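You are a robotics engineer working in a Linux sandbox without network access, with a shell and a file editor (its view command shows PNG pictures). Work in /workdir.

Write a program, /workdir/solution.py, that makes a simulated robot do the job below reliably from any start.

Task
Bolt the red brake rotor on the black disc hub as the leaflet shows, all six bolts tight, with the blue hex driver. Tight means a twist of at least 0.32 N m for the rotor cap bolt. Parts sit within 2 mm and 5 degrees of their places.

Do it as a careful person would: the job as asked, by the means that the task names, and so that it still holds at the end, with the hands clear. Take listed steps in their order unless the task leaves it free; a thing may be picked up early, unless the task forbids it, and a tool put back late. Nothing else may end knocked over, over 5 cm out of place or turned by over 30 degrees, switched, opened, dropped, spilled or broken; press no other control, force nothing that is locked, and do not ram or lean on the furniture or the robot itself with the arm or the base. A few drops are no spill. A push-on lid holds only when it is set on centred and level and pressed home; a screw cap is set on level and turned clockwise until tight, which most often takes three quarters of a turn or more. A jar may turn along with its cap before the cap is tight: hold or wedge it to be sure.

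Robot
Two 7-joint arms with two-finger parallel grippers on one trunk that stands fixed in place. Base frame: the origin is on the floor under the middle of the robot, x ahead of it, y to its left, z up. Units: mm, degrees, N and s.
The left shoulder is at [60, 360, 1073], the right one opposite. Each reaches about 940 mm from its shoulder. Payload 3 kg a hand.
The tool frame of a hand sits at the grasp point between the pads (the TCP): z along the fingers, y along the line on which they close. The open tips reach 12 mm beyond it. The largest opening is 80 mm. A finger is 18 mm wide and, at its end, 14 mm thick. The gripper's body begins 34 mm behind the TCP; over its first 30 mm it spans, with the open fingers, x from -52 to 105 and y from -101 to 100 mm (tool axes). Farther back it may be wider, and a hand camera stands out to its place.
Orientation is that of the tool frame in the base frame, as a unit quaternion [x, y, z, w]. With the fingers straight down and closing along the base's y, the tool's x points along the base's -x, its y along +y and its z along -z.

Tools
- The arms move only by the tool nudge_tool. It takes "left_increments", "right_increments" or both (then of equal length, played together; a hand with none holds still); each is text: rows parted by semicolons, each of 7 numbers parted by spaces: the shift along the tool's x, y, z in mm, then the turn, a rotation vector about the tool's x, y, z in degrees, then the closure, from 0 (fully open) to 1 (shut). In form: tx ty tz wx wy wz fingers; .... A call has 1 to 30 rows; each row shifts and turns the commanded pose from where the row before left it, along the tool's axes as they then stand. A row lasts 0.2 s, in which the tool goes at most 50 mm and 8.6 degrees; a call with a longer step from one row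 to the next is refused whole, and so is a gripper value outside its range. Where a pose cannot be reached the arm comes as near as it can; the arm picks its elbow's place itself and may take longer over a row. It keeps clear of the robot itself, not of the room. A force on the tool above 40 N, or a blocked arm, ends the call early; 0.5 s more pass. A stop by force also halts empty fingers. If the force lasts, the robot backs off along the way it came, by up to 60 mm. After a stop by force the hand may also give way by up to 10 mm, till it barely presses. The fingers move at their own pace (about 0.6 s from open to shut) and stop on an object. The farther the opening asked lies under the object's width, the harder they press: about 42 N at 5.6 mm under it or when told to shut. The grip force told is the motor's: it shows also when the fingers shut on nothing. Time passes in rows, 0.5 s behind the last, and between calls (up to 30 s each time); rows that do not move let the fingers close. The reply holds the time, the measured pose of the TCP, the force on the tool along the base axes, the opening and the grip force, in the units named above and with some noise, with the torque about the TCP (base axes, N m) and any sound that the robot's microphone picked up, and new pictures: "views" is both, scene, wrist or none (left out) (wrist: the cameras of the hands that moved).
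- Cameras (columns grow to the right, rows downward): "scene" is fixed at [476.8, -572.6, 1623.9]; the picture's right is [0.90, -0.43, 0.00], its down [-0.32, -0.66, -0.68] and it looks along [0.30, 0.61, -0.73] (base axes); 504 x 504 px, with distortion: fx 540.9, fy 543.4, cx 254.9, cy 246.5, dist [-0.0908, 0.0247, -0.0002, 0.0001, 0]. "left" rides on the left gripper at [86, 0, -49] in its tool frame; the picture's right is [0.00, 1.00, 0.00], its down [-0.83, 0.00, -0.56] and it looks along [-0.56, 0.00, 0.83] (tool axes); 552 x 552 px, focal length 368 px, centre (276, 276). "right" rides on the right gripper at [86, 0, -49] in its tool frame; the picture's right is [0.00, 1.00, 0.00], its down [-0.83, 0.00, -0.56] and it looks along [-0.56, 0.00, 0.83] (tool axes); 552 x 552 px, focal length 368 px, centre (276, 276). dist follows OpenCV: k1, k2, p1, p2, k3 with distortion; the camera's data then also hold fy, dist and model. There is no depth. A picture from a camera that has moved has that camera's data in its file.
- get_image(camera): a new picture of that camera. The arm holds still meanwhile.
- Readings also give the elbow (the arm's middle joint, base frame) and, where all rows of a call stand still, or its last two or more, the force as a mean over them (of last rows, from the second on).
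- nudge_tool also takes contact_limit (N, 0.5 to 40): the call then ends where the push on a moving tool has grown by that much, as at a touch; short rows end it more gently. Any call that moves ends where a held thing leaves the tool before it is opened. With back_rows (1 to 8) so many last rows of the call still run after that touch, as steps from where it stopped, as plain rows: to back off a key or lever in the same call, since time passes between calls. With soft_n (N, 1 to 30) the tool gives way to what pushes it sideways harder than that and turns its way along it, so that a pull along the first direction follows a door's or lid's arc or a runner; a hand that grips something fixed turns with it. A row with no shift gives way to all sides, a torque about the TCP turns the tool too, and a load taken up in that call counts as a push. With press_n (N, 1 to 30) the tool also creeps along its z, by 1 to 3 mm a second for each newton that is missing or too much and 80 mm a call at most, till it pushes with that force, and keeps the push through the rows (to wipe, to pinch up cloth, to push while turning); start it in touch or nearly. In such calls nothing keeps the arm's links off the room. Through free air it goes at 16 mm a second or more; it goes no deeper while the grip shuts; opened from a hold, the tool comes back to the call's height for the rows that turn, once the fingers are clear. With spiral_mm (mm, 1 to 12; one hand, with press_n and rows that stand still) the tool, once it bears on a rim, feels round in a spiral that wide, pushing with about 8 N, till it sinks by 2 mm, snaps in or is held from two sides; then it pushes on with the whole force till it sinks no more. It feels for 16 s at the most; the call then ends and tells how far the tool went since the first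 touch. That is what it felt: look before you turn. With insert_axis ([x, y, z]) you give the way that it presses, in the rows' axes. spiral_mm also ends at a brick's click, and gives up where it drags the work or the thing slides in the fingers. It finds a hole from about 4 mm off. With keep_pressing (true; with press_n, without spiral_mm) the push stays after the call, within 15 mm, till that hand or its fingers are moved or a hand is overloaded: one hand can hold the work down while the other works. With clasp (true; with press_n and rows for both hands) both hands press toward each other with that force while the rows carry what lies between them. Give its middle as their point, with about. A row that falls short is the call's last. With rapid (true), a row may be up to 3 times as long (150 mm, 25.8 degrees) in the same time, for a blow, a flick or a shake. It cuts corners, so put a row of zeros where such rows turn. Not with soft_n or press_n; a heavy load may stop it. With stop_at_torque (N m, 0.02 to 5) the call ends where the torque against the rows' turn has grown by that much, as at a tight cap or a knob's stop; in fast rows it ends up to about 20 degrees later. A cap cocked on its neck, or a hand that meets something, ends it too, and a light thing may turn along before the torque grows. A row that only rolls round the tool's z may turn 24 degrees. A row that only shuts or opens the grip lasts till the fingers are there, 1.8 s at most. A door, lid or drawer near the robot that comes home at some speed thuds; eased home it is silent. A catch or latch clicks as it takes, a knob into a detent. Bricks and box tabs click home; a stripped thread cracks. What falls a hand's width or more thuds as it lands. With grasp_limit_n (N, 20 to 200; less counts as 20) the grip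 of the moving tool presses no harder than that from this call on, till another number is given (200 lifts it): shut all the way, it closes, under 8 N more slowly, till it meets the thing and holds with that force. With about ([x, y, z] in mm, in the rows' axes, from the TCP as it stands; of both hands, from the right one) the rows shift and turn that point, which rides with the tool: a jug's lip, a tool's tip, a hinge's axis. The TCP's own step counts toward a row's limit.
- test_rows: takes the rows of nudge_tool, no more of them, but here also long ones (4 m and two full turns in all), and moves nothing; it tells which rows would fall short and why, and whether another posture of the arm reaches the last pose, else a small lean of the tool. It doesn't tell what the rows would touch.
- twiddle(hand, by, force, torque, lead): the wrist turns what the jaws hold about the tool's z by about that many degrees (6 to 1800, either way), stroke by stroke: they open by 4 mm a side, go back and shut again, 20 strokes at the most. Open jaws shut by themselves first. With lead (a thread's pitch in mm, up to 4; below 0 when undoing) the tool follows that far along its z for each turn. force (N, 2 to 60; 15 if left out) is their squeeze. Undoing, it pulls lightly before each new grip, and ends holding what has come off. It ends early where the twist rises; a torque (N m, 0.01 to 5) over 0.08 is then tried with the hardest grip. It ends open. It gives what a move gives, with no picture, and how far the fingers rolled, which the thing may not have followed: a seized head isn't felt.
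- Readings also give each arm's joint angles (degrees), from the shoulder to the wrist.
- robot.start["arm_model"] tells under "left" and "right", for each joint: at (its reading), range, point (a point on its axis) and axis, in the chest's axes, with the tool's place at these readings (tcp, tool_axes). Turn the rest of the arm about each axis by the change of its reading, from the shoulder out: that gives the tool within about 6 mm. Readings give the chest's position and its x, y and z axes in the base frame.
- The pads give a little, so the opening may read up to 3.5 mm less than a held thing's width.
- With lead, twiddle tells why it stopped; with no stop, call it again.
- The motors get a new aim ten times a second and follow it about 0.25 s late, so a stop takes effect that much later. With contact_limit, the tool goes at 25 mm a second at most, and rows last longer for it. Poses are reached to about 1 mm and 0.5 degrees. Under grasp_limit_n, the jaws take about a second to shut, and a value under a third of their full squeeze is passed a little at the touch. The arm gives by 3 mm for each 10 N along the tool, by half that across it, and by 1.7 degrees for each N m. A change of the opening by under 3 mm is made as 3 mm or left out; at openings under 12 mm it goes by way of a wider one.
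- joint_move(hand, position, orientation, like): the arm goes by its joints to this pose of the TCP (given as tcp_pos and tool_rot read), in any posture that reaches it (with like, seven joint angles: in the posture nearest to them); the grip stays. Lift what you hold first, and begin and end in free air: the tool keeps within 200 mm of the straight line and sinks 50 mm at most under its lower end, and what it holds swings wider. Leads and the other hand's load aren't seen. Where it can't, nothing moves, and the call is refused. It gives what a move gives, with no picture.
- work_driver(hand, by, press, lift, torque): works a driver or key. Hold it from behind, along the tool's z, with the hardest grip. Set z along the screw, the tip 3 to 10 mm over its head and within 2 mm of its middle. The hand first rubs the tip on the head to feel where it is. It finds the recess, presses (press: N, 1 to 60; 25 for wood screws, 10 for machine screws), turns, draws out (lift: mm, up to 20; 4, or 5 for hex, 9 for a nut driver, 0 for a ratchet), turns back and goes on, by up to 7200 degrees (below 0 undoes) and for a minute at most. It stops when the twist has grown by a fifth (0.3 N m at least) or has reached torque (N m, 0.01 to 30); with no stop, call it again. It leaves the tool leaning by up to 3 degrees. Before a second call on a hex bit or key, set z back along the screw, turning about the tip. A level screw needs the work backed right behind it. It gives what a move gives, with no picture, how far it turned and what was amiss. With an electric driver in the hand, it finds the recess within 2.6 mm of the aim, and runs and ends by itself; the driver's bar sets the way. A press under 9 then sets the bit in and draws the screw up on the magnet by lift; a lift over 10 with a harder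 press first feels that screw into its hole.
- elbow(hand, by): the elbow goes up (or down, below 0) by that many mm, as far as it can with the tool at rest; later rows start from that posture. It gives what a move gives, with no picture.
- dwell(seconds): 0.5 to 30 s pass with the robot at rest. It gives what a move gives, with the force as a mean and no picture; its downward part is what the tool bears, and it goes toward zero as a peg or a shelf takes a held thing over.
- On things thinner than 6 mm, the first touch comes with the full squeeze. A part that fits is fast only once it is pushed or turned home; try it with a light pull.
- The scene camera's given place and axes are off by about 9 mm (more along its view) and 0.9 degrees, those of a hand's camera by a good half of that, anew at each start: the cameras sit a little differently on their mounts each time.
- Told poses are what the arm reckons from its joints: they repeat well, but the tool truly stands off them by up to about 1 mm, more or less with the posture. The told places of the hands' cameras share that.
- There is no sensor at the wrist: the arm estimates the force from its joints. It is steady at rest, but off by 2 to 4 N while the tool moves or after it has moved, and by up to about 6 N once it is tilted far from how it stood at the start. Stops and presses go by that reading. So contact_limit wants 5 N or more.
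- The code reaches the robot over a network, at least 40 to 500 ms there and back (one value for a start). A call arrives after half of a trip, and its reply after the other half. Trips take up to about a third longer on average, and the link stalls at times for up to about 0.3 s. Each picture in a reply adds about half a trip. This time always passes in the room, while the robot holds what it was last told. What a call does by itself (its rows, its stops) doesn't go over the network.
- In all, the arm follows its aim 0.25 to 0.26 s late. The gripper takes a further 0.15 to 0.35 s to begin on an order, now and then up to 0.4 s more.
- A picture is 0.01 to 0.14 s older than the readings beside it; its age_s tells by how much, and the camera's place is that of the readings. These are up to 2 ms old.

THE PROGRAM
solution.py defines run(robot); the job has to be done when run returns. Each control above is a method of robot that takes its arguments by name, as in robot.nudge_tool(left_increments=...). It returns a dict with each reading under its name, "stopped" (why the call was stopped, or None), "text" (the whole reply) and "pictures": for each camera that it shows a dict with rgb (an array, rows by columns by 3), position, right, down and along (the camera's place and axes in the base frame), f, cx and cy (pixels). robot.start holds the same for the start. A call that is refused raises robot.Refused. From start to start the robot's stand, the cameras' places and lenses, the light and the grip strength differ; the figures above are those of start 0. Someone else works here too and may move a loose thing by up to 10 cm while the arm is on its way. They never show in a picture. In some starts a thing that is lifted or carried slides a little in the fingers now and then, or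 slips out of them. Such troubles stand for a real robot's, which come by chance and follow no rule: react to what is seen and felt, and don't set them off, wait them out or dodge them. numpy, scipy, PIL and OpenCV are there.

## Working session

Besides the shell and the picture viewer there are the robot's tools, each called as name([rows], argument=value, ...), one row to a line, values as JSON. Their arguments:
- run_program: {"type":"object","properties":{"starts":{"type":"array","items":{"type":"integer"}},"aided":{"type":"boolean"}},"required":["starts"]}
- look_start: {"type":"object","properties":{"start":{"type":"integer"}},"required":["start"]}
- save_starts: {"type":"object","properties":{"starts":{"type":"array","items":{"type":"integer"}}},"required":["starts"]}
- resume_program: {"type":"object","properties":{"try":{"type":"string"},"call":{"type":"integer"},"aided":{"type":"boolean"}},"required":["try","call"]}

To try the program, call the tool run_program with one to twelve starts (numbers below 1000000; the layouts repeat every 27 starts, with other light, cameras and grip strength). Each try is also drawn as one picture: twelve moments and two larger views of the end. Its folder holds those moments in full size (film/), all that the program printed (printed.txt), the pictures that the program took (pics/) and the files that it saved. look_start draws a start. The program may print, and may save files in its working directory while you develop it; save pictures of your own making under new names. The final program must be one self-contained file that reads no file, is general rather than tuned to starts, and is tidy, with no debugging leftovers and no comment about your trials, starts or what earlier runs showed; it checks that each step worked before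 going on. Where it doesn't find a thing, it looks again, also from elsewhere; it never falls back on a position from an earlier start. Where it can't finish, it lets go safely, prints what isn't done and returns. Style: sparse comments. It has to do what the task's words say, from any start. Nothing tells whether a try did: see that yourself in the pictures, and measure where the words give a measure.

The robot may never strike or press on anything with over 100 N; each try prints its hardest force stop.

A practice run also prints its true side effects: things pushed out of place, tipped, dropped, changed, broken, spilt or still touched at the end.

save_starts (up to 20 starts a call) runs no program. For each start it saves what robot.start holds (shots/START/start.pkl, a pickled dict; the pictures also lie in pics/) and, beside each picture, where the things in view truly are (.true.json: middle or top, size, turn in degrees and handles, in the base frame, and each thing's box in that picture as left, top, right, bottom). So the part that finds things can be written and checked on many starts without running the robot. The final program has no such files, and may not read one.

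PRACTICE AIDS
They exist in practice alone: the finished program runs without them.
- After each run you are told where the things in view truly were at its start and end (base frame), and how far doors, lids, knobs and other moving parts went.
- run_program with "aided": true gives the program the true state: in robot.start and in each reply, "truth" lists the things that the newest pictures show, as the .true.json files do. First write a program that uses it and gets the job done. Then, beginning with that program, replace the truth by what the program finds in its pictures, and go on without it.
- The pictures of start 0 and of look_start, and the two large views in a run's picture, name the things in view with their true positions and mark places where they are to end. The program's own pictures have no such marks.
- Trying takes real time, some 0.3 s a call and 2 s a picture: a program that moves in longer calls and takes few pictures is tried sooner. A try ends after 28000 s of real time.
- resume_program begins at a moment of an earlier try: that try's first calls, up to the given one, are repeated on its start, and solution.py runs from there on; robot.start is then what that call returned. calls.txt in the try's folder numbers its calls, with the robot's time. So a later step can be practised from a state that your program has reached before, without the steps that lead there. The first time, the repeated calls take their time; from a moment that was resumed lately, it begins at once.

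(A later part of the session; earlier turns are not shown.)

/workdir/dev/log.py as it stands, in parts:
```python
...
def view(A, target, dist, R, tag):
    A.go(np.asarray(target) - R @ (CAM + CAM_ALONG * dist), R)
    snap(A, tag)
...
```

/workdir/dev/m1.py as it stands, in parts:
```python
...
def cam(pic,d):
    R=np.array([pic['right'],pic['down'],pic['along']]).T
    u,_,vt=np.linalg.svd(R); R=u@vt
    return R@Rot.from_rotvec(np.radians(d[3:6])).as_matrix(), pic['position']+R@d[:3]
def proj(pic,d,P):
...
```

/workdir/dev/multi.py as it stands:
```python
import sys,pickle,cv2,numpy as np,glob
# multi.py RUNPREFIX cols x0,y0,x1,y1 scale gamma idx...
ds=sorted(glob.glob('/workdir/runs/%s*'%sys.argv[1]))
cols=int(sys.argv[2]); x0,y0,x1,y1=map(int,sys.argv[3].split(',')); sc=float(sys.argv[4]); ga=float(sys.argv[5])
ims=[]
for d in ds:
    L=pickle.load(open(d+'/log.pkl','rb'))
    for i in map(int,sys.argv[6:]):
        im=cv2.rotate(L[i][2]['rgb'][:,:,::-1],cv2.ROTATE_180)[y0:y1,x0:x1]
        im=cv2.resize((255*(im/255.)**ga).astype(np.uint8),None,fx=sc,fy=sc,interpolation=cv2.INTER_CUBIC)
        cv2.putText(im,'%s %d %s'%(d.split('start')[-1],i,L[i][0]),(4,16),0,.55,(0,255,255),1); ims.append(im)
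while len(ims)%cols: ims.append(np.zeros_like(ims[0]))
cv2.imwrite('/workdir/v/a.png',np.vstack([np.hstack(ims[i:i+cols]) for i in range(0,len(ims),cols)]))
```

View /workdir/v/a.png

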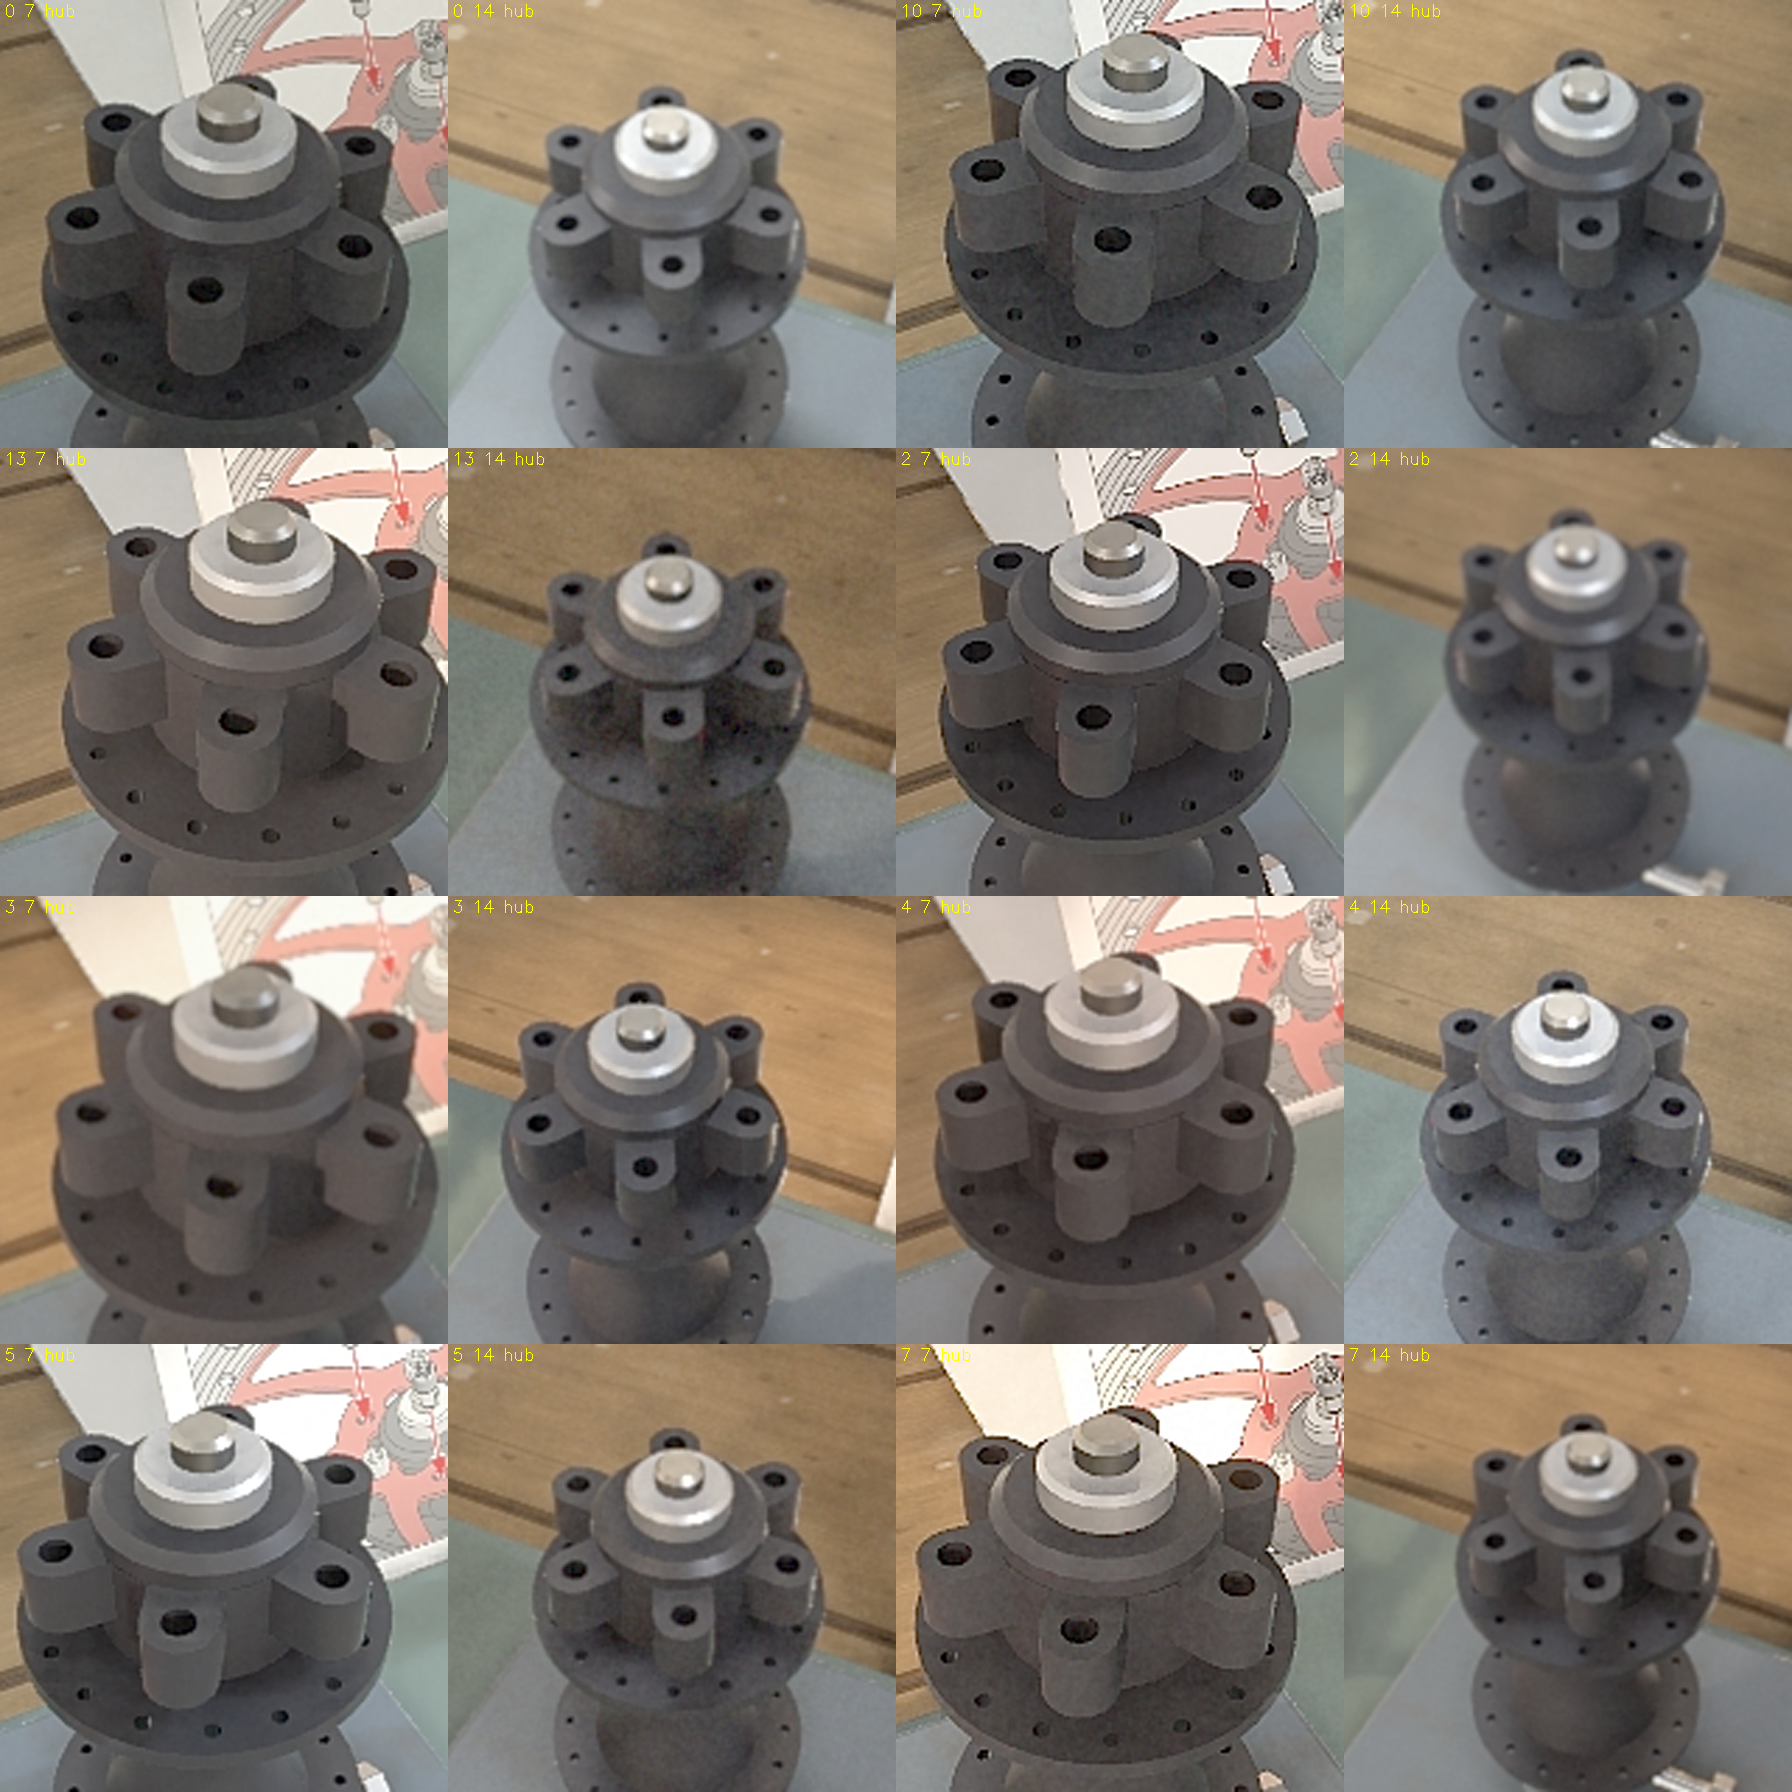

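```bash
cd /workdir; cat > dev/a_head.py <<'EOF'
"""Bolts the brake rotor on the disc hub: the left arm sets the rotor, the right arm fits and drives the bolts."""
import cv2
import numpy as np
from scipy.ndimage import map_coordinates
from scipy.optimize import least_squares
from scipy.spatial.transform import Rotation

UP = np.array([0.0, 0.0, 1.0])
DOWN = np.diag([-1.0, 1.0, -1.0])


class Trouble(Exception):
    pass


def vec(x=0.0, y=0.0, z=0.0):
    return np.array([x, y, z], float)


def rot(axis, degrees):
    return Rotation.from_euler(axis, degrees, degrees=True).as_matrix()


def spin(vector):
    return Rotation.from_rotvec(vector, degrees=True).as_matrix()


def polar(radius, degrees, z=0.0):
    a = np.radians(degrees)
    return np.stack(np.broadcast_arrays(radius * np.cos(a), radius * np.sin(a), z), -1)


def bearing(v):
    return np.degrees(np.arctan2(v[1], v[0]))


def level(v):
    return np.hypot(v[0], v[1])


def wrap(angle, period=360.0):
    return (angle + period / 2) % period - period / 2


def unit(v):
    return v / (np.linalg.norm(v, axis=-1, keepdims=True) + 1e-9)


class Pose:
    def __init__(self, p, R=np.eye(3)):
        self.p, self.R = np.array(p, float), np.array(R, float)

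    def __call__(self, points):
        return np.asarray(points, float) @ self.R.T + self.p

    def __matmul__(self, other):
        return Pose(self(other.p), self.R @ other.R)

    def inverse(self):
        return Pose(-self.p @ self.R, self.R.T)

    def moved(self, shift, turn=(0, 0, 0)):
        return Pose(self.p + shift, spin(turn) @ self.R)

    @property
    def yaw(self):
        return bearing(self.R[:, 0])

    @property
    def tilt(self):
        return np.degrees(np.arccos(min(1.0, abs(self.R[2, 2]))))


def upright(p, yaw):
    return Pose(p, rot('z', yaw))
EOF
cat > dev/b_vis.py <<'EOF'


# ---------------------------------------------------------------- pictures

CHANNELS = {'light': (.33, .34, .33), 'dark': (-.33, -.34, -.33), 'red': (1, -.7, -.3), 'blue': (-.7, -.3, 1),
            'wood': (1, -.3, -.7), 'steel': (-.8, .1, 1), 'slate': (.3, -1.3, 1)}


class View:
    """A hand camera's picture. mount, the camera's offset from its told place, is shared by its pictures."""

    def __init__(self, picture, mount, hidden=()):
        axes = np.array([picture['right'], picture['down'], picture['along']]).T
        self.told = Pose(picture['position'], Rotation.from_matrix(axes).as_matrix())
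        self.rgb = picture['rgb'].astype(np.float32)
        self.f, self.centre = picture['f'], np.array([picture['cx'], picture['cy']]) - 0.5
        self.mount, self.cache = mount, {}
        free = np.ones(self.rgb.shape[:2], np.uint8)
        for solid in hidden:
            cv2.fillConvexPoly(free, cv2.convexHull(self.project(solid).astype(np.int32)), 0)
        self.cache['free'] = free.astype(np.float32)

    def camera(self, mount=None):
        mount = self.mount if mount is None else mount
        return self.told @ Pose(mount[:3], spin(mount[3:]))

    def project(self, points, mount=None):
        q = self.camera(mount).inverse()(points)
        return q[..., :2] / np.maximum(q[..., 2:], 1.0) * self.f + self.centre

    def channel(self, name):
        if name not in self.cache:
            if name in CHANNELS:
                image = cv2.GaussianBlur(self.rgb @ np.float32(CHANNELS[name]), (0, 0), 0.7)
            elif name == 'black':
                light = self.channel('light')
                image = np.clip(2.6 - 3 * light / np.median(light), 0, 1)
            elif name == 'log':
                image = np.log(self.channel('light') + 8)
            else:
                image = self.channel(name[:-4]) / (self.channel('light') + 15)
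            self.cache[name] = image
        return self.cache[name]

    def sample(self, name, uv):
        return map_coordinates(self.channel(name), [uv[..., 1], uv[..., 0]], order=1)

    def plan(self, name, centre, half, step):
        """The level plane through centre as seen from above (rows along y), and where the picture covers it."""
        axis = np.arange(-half, half + step / 2, step)
        grid = np.dstack([*np.meshgrid(axis, axis), np.zeros((len(axis),) * 2)]) + centre
        uv = self.project(grid).astype(np.float32)
        image, free = (cv2.remap(self.channel(n), uv[..., 0], uv[..., 1], cv2.INTER_LINEAR) for n in (name, 'free'))
        return image, free > 0.99


class Edge:
    """A closed flat outline, counterclockwise round where the channel is high, on a wall that deep."""

    def __init__(self, points, channel, wall=0.0, step=4.0):
        ring = np.vstack([points, points[:1]])
        s = np.r_[0, np.cumsum(np.linalg.norm(np.diff(ring, axis=0), axis=1))]
        at = np.linspace(0, s[-1], max(6, int(s[-1] / step)), endpoint=False) + 0.3

        def on_ring(d):
            return np.stack([np.interp(d, s, ring[:, i], period=s[-1]) for i in range(3)], -1)

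        self.points, self.tangents = on_ring(at), unit(on_ring(at + step / 4) - on_ring(at - step / 4))
        self.channel, self.wall = channel, wall

    def samples(self, camera):
        outward = np.cross(self.tangents, UP)
        sight = self.points - camera.p
        shows_wall = np.sum(outward * sight, 1) < 0
        normals = unit(np.cross(sight, self.tangents))
        return self.points - np.outer(shows_wall, UP) * self.wall, normals


class Solid:
    """A convex body on which the channel is high; it is seen by its silhouette."""

    def __init__(self, points, channel, step=4.0):
        self.points, self.channel, self.step = np.reshape(points, (-1, 3)), channel, step

    def samples(self, camera):
        q = camera.inverse()(self.points)
        hull = cv2.convexHull(np.float32(q[:, :2] / np.maximum(q[:, 2:], 1.0)), returnPoints=False).ravel()
        ring = self.points[np.r_[hull, hull[0]]]
        s = np.r_[0, np.cumsum(np.linalg.norm(np.diff(ring, axis=0), axis=1))]
        at = np.arange(self.step / 2, s[-1], self.step)
        points = np.stack([np.interp(at, s, ring[:, i]) for i in range(3)], -1)
        tangents = np.diff(ring, axis=0)[np.searchsorted(s, at) - 1]
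        return points, unit(np.cross(tangents, points - camera.p))


def circle(radius, centre=(0, 0, 0), n=24):
    return polar(radius, np.arange(n) * 360 / n) + centre


def cylinder(radius, low, high, centre=(0, 0, 0)):
    return np.vstack([circle(radius, vec(z=z) + centre) for z in (low, high)])


def box(xs, ys, zs):
    return np.array([[x, y, z] for x in xs for y in ys for z in zs], float)


def find_edges(view, model, pose, reach):
    """Model points in view, their normals in the picture, and the best edge within reach pixels of each."""
    camera = pose.inverse() @ view.camera()
    offsets = np.arange(-reach - 1.5, reach + 1.6, 0.5)
    found = []
    for channel in sorted({piece.channel for piece in model}):
        points, normals = map(np.vstack, zip(*(piece.samples(camera) for piece in model if piece.channel == channel)))
        uv = view.project(pose(points))
        normals = unit((normals @ camera.R)[:, :2])
        line = uv[:, None] + offsets[:, None] * normals[:, None]
        seen = view.sample('free', line[:, [0, -1]]).min(1) > 0.99
        points, normals, uv, line = points[seen], normals[seen], uv[seen], line[seen]
        profile = view.sample(channel, line)
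        fall, inner = profile[:, :-4] - profile[:, 4:], offsets[2:-2]
        peaks = (fall[:, 1:-1] >= fall[:, :-2]) & (fall[:, 1:-1] > fall[:, 2:])
        best = np.argmax(peaks * fall[:, 1:-1] * np.exp(-0.5 * (inner[1:-1] / reach) ** 2), 1) + 1
        row = np.arange(len(best))
        a, b, c = fall[row, best - 1], fall[row, best], fall[row, best + 1]
        offset = inner[best] + 0.25 * (a - c) / np.minimum(a - 2 * b + c, -1e-6)
        weight = peaks[row, best - 1] * np.clip((b - 2) / (4 + 0.1 * view.sample('light', uv)), 0, 1)
        found.append(np.c_[points, normals, uv + np.clip(offset, -reach, reach)[:, None] * normals, weight])
    return np.vstack(found)


LEVEL, FLAT, FREE = (0, 1, 2, 5), (0, 1, 5), (0, 1, 2, 3, 4, 5)


def fit(model, views, pose, free=LEVEL, reaches=(6, 4, 2.5, 2), calibrate=False):
    """Refines a pose, and on request the camera's mount. Also gives the share of the outline that matches."""
    mount, n = views[0].mount, len(free)

    def changed(x):
        step = np.zeros(6)
        step[list(free)] = x[:n]
        return pose.moved(step[:3], step[3:])

    def misses(x):
        at, trial = changed(x), mount + x[n:] if calibrate else None
        return np.concatenate([np.sum((v.project(at(e[:, :3]), trial) - e[:, 5:7]) * e[:, 3:5], 1)
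                               for v, e in zip(views, edges)])

    def cost(x):
        prior = (mount + x[n:]) / [5, 5, 5, .6, .6, .6] if calibrate else []
        return np.r_[misses(x) * np.sqrt(weights), prior, x[:n] * 0.02]

    for reach in reaches:
        edges = [find_edges(view, model, pose, reach) for view in views]
        weights = np.concatenate([e[:, 7] for e in edges])
        if weights.sum() < 10:
            return pose, 0.0
        x = least_squares(cost, np.zeros(n + 6 * calibrate), loss='cauchy', f_scale=reach / 4, max_nfev=15).x
        share = np.mean((abs(misses(x)) < 1.0) & (weights > 0.25))
        pose = changed(x)
        if calibrate:
            mount += x[n:]
    return pose, share


def stencil(polygons, half, step, yaw):
    """A plan-view template from (outline, value) pairs."""
    fine, size = step / 4, int(half / step) * 2 + 1
    image = np.zeros((size * 4,) * 2, np.float32)
    for outline, value in polygons:
        pixels = (outline @ rot('z', yaw).T)[:, :2] / fine + size * 2 - 0.5
        cv2.fillPoly(image, [np.round(pixels).astype(np.int32)], value)
    return cv2.resize(image, (size, size), interpolation=cv2.INTER_AREA)


def correlate(image, template):
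    return cv2.filter2D(np.float32(image), -1, template, borderType=cv2.BORDER_CONSTANT)


def peak(score, centre, step):
    row, column = np.unravel_index(np.argmax(score), score.shape)
    return score[row, column], centre + vec(column - score.shape[1] // 2, row - score.shape[0] // 2) * step


def search(views, mark, polygons, size, centre, half, step, heights, yaws):
    """The level pose at which a template's marked parts show mark(view) and its negative parts do not."""
    templates = [stencil(polygons, size, step, yaw) for yaw in yaws]
    templates = [t / np.where(t > 0, t[t > 0].sum(), -t[t < 0].sum()) for t in templates]
    best = -1.0, None
    for z in heights:
        at = vec(centre[0], centre[1], z)
        plans = [mark(view, at, half + size, step) for view in views]
        image = sum(p * seen for p, seen in plans) / np.maximum(sum(seen for _, seen in plans), 1)
        for yaw, template in zip(yaws, templates):
            score, p = peak(correlate(image, np.float32(template)), at, step)
            if score > best[0]:
                best = score, upright(p, yaw)
    return best[1], best[0]


def tint(name, low, high):
    def mark(view, *where):
        image, seen = view.plan(name + 'ness', *where)
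        return np.clip((image - low) / (high - low), 0, 1), seen
    return mark
EOF
cat > dev/c_parts.py <<'EOF'


# ---------------------------------------------------------------- the parts

HOLE_RADIUS = 22.0
HOLES = -3.0 + 60 * np.arange(6)

# Rotor: the origin is the middle of its top face. A window is given by radius and the angles of its two sides.
WINDOW = np.array([[29.5, -15, 14], [31, -19.2, 19.6], [34, -18.7, 23.7], [36, -17.8, 25.9], [39, -16.1, 29.5],
                   [42, -14.5, 32.5], [45, -12.7, 35.7], [48, -11.1, 38.4], [51, -9.2, 41.3], [54, -7.5, 43.9],
                   [57, -5.6, 46.6], [60, -3.9, 48.8], [62, -2.5, 48.6], [63, 0, 46]])
WINDOWS = [np.vstack([polar(WINDOW[:, 0], WINDOW[:, 2]), polar(63, np.arange(42, 0, -4)),
                      polar(WINDOW[::-1, 0], WINDOW[::-1, 1]), polar(29.5, np.arange(-10, 14, 5))]) @ rot('z', a)
           for a in range(0, 360, 60)]
ROTOR = ([Edge(w, 'red', wall=2) for w in WINDOWS]
         + [Edge(circle(65, n=90), 'red'), Edge(circle(80, n=90), 'light', wall=2)]
         + [Edge(circle(2.5, polar(69.1 if k % 2 else 74.4, 10 * k, -0.5)), 'dark', step=2.5) for k in range(36)])
ROTOR_PLAN = [(circle(80), -1), (circle(65), 1), (circle(18), -1)] + [(w, -1) for w in WINDOWS]
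PEG_HEIGHT = 30.0


def find_rotor(views, centre, half, heights):
    guess, score = search(views, tint('red', .45, .8), ROTOR_PLAN, 82, centre, half, 2.5, heights, range(-30, 30, 5))
    return guess if score > 0.35 else None
EOF
cat > dev/load.py <<'EOF'
import pickle,glob,time,sys
for f in ('a_head','b_vis','c_parts'): exec(open('/workdir/dev/%s.py'%f).read())
np.set_printoptions(suppress=True, precision=2, linewidth=200)
LAY={0:(740,70),1:(640,20),2:(690,20),3:(690,-30),4:(790,-30),5:(740,20)}
import json
def layout(s):
    for f in glob.glob('/workdir/shots/%d/pics/*.true.json'%(s%27)):
        for t in json.load(open(f))['things']:
            if t['name']=='red brake rotor': return vec(t['centre'][0]-20,t['centre'][1]-170)
def load(d):
    L=pickle.load(open(d+'/log.pkl','rb')); M={'left':np.zeros(6),'right':np.zeros(6)}
    V=[]
    for tag,side,pic,r in L:
        T=Pose(r[side+'_tcp_pos'],Rotation.from_quat(r[side+'_tool_rot']).as_matrix()); w=r[side+'_gripper_width']/2
        hid=[T(box((-11,11),(s*(w-2),s*(w+20)),(-12,14))) for s in(1,-1)]+[T(box((-11,11),(s*(w+2),s*(w+45)),(-34,-8))) for s in(1,-1)]
        v=View(pic,M[side],hid); v.T=T; v.tag=tag; v.r=r; V.append(v)
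    return V
def draw(v,model,pose,sc=2,half=140,at=None,reach=2.5):
    c=v.project(pose.p if at is None else at); x0,y0=np.clip(c-half,0,552-2*half).astype(int)
    im=cv2.resize((255*(v.rgb[y0:y0+2*half,x0:x0+2*half,::-1]/255)**.7).astype(np.uint8),None,fx=sc,fy=sc,interpolation=cv2.INTER_CUBIC)
    e=find_edges(v,model,pose,reach); uv=v.project(pose(e[:,:3])); miss=np.sum((uv-e[:,5:7])*e[:,3:5],1)
    for p,q,m,w in zip(uv,e[:,5:7],miss,e[:,7]):
        a=((p-[x0,y0]+.5)*sc-.5); b=((q-[x0,y0]+.5)*sc-.5)
        col=(0,255,0) if abs(m)<1 and w>.25 else (255,0,255)
        cv2.circle(im,tuple(np.round(a*16).astype(int).tolist()),16,col,-1,cv2.LINE_AA,4)
        if w>.25: cv2.line(im,tuple(np.round(a*16).astype(int).tolist()),tuple(np.round(b*16).astype(int).tolist()),(0,255,255),1,cv2.LINE_AA,4)
    return cv2.rotate(im,cv2.ROTATE_180)
def sheet(ims,cols,name='a'):
    ims=list(ims)
    while len(ims)%cols: ims.append(np.zeros_like(ims[0]))
    cv2.imwrite('/workdir/v/%s.png'%name,np.vstack([np.hstack(ims[i:i+cols]) for i in range(0,len(ims),cols)]))
RUNS=sorted(glob.glob('/workdir/runs/015_*'))
def sn(d): return int(d.split('start')[-1])
EOF
cat > dev/t1.py <<'EOF'
exec(open('/workdir/dev/load.py').read())
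ims=[]; cal={}
for d in RUNS:
    V=load(d); J=layout(sn(d)); t=time.time()
    g=find_rotor([V[1]],vec(750,100),300,np.arange(800,900,12)); t1=time.time()-t
    p,q=fit(ROTOR,[V[1]],g)
    g2=find_rotor([V[2]],p.p,30,[p.p[2]-8,p.p[2],p.p[2]+8])
    p2,q2=fit(ROTOR,[V[2]],g2)
    t=time.time()
    p3,q3=fit(ROTOR,V[2:4],p2,reaches=(12,8,5,3,2),calibrate=True)
    p4,q4=fit(ROTOR,V[2:6],p3,reaches=(8,5,3,2),calibrate=True)
    tr=J+[20,170,839]
    print(sn(d),'%.1fs %.1fs'%(t1,time.time()-t),g.p-tr,g.yaw,'|',p.p-tr,'%.2f'%q,'|',p3.p-tr,'%.2f %.2f'%(p3.yaw,q3),'|',p4.p-tr,'%.2f %.2f'%(p4.yaw,q4),V[2].mount)
    for v in V[1:6]:
        a,b=fit(ROTOR,[v],p4,FREE); print('      ',a.p-p4.p,'%.2f tilt %.2f q %.2f'%(a.yaw-p4.yaw,a.tilt,b))
    cal[sn(d)]=V[2].mount.copy()
    ims.append(draw(V[2],ROTOR,p4,2,150))
pickle.dump(cal,open('/workdir/dev/calL.pkl','wb'))
sheet(ims[:6],3)
EOF
python3 dev/t1.py
```

```text
0 1.0s 0.4s [ 0.   2.5 -3. ] -9.999999999999998 | [-0.54  2.61 -0.58] 0.94 | [-0.13  1.28 -1.35] -8.95 0.98 | [-0.22  1.29 -2.02] -11.27 0.88 [ 6.85  0.26  1.01  0.08 -1.5   0.61]
       [ 1.35 -3.67 -0.71] -0.01 tilt 0.21 q 0.94
       [0.05 0.22 0.1 ] -0.06 tilt 0.29 q 0.94
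       [ 0.11 -0.   -0.1 ] 0.04 tilt 0.42 q 0.99
       [ 0.    0.06 -0.12] -0.12 tilt 0.16 q 0.96
       [ 0.17 -0.76 -0.22] -0.15 tilt 0.25 q 0.86
10 1.7s 1.1s [-2.5  2.5  9. ] -9.999999999999998 | [5.77 1.17 4.2 ] 0.85 | [0.03 0.36 2.36] -9.00 0.94 | [ 0.2   0.64 -0.94] -10.14 0.89 [ 4.34 -5.08  1.8   0.38 -0.76 -0.1 ]
       [ 0.09 -0.71 -0.84] -0.01 tilt 0.15 q 0.86
       [-0.03  0.07  0.06] -0.02 tilt 0.13 q 0.92
       [0.06 0.02 0.13] 0.01 tilt 0.21 q 0.97
       [-0.26 -0.22  0.47] 0.03 tilt 0.17 q 0.90
       [ 0.13 -0.2  -0.1 ] -0.04 tilt 0.09 q 0.83
13 0.8s 0.9s [-10.   -7.5   9. ] -9.999999999999998 | [-4.85 -6.37  6.34] 0.93 | [-1.32 -1.65 10.09] -10.11 0.95 | [-0.7  -1.25  0.32] -9.87 0.92 [ 3.75 -2.1   9.12 -0.39  0.25 -0.14]
       [ 0.78  0.42 -0.48] 0.03 tilt 0.01 q 0.94
       [-0.03  0.01  0.05] 0.02 tilt 0.06 q 0.94
       [-0.02 -0.11 -0.13] -0.01 tilt 0.16 q 0.98
       [-0.   -0.02 -0.03] -0.00 tilt 0.04 q 0.95
       [-0.21  0.1   0.14] 0.01 tilt 0.04 q 0.87
2 1.5s 0.5s [ 2.5  2.5 -3. ] -9.999999999999998 | [ 6.19  2.45 -6.3 ] 0.93 | [ 0.8   0.28 -8.97] -9.26 0.93 | [ 0.48 -0.07  1.26] -9.62 0.87 [-0.38  2.29 -9.48  0.41 -0.12  0.32]
       [ 0.41  1.05 -0.61] 0.02 tilt 0.23 q 0.93
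       [-0.03  0.11 -0.09] 0.01 tilt 0.20 q 0.92
       [0.   0.01 0.34] 0.04 tilt 0.42 q 0.93
       [-0.29 -0.38  0.78] 0.07 tilt 0.20 q 0.86
       [-0.37 -0.12  0.18] -0.01 tilt 0.11 q 0.86
3 0.9s 0.4s [ 0.  -2.5 -3. ] -9.999999999999998 | [-4.04 -0.7   2.15] 0.90 | [-0.82  0.31  6.24] -9.10 0.96 | [-0.5   0.78 -0.58] -9.94 0.93 [ 2.95 -0.31  6.43 -0.34 -0.19  0.65]
       [ 0.33 -0.14 -0.86] -0.03 tilt 0.17 q 0.91
       [-0.04 -0.03  0.02] 0.01 tilt 0.02 q 0.93
       [0.05 0.1  0.21] -0.03 tilt 0.22 q 0.98
       [ 0.09  0.07 -0.07] -0.08 tilt 0.11 q 0.95
       [ 0.2  -0.02 -0.13] 0.06 tilt 0.02 q 0.85
4 1.3s 2.0s [ 2.5  5.  -3. ] -9.999999999999998 | [ 4.11  4.51 -2.22] 0.91 | [-0.11 -0.87 -2.78] -9.46 0.98 | [-0.34 -0.92 -0.62] -10.32 0.95 [-0.77 -1.9  -2.68  0.01 -0.51  0.92]
       [ 0.06 -1.33 -0.42] -0.02 tilt 0.14 q 0.91
       [-0.14  0.06  0.29] -0.00 tilt 0.13 q 0.97
       [ 0.06 -0.08 -0.23] -0.01 tilt 0.19 q 0.99
       [-0.03 -0.02  0.05] -0.02 tilt 0.11 q 0.96
       [ 0.12 -0.09 -0.09] 0.01 tilt 0.04 q 0.88
5 1.6s 2.1s [ 5.  5. -3.] -9.999999999999998 | [0.99 4.89 1.86] 0.94 | [ 1.12 -0.92  0.6 ] -9.65 0.98 | [ 0.94 -0.98 -0.78] -10.50 0.93 [ 0.22  0.01  2.01  0.13 -0.97  0.6 ]
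       [ 0.67 -1.86  0.05] -0.03 tilt 0.15 q 0.94
       [0.05 0.04 0.19] -0.02 tilt 0.25 q 0.96
       [ 0.03 -0.07 -0.38] 0.00 tilt 0.23 q 0.99
       [-0.13 -0.04 -0.07] -0.06 tilt 0.09 q 0.95
       [ 0.19 -0.17 -0.12] -0.04 tilt 0.12 q 0.88
7 1.5s 1.3s [ 0.   2.5 -3. ] -9.999999999999998 | [-3.42  2.52  3.76] 0.98 | [-1.41 -0.57  4.3 ] -10.25 0.96 | [-1.08 -0.44 -1.68] -9.13 0.88 [-5.1  -1.45  6.25 -0.09  0.49 -0.92]
       [ 0.61  0.95 -0.31] -0.00 tilt 0.26 q 0.98
       [ 0.02 -0.18  0.02] 0.02 tilt 0.20 q 0.94
       [-0.12 -0.02 -0.14] -0.02 tilt 0.35 q 0.99
       [ 0.18  0.1  -0.47] 0.05 tilt 0.10 q 0.92
       [ 0.46  0.38 -0.13] 0.13 tilt 0.22 q 0.88
```

```bash
cd /workdir; python3 dev/multi.py 015_start[05] 2 0,0,200,200 4.5 0.7 1 8; cp v/a.png v/b.png;  python3 dev/multi.py 015_start[05] 2 176,20,376,220 4.5 0.7 15 18
```

```text
(no output)
```

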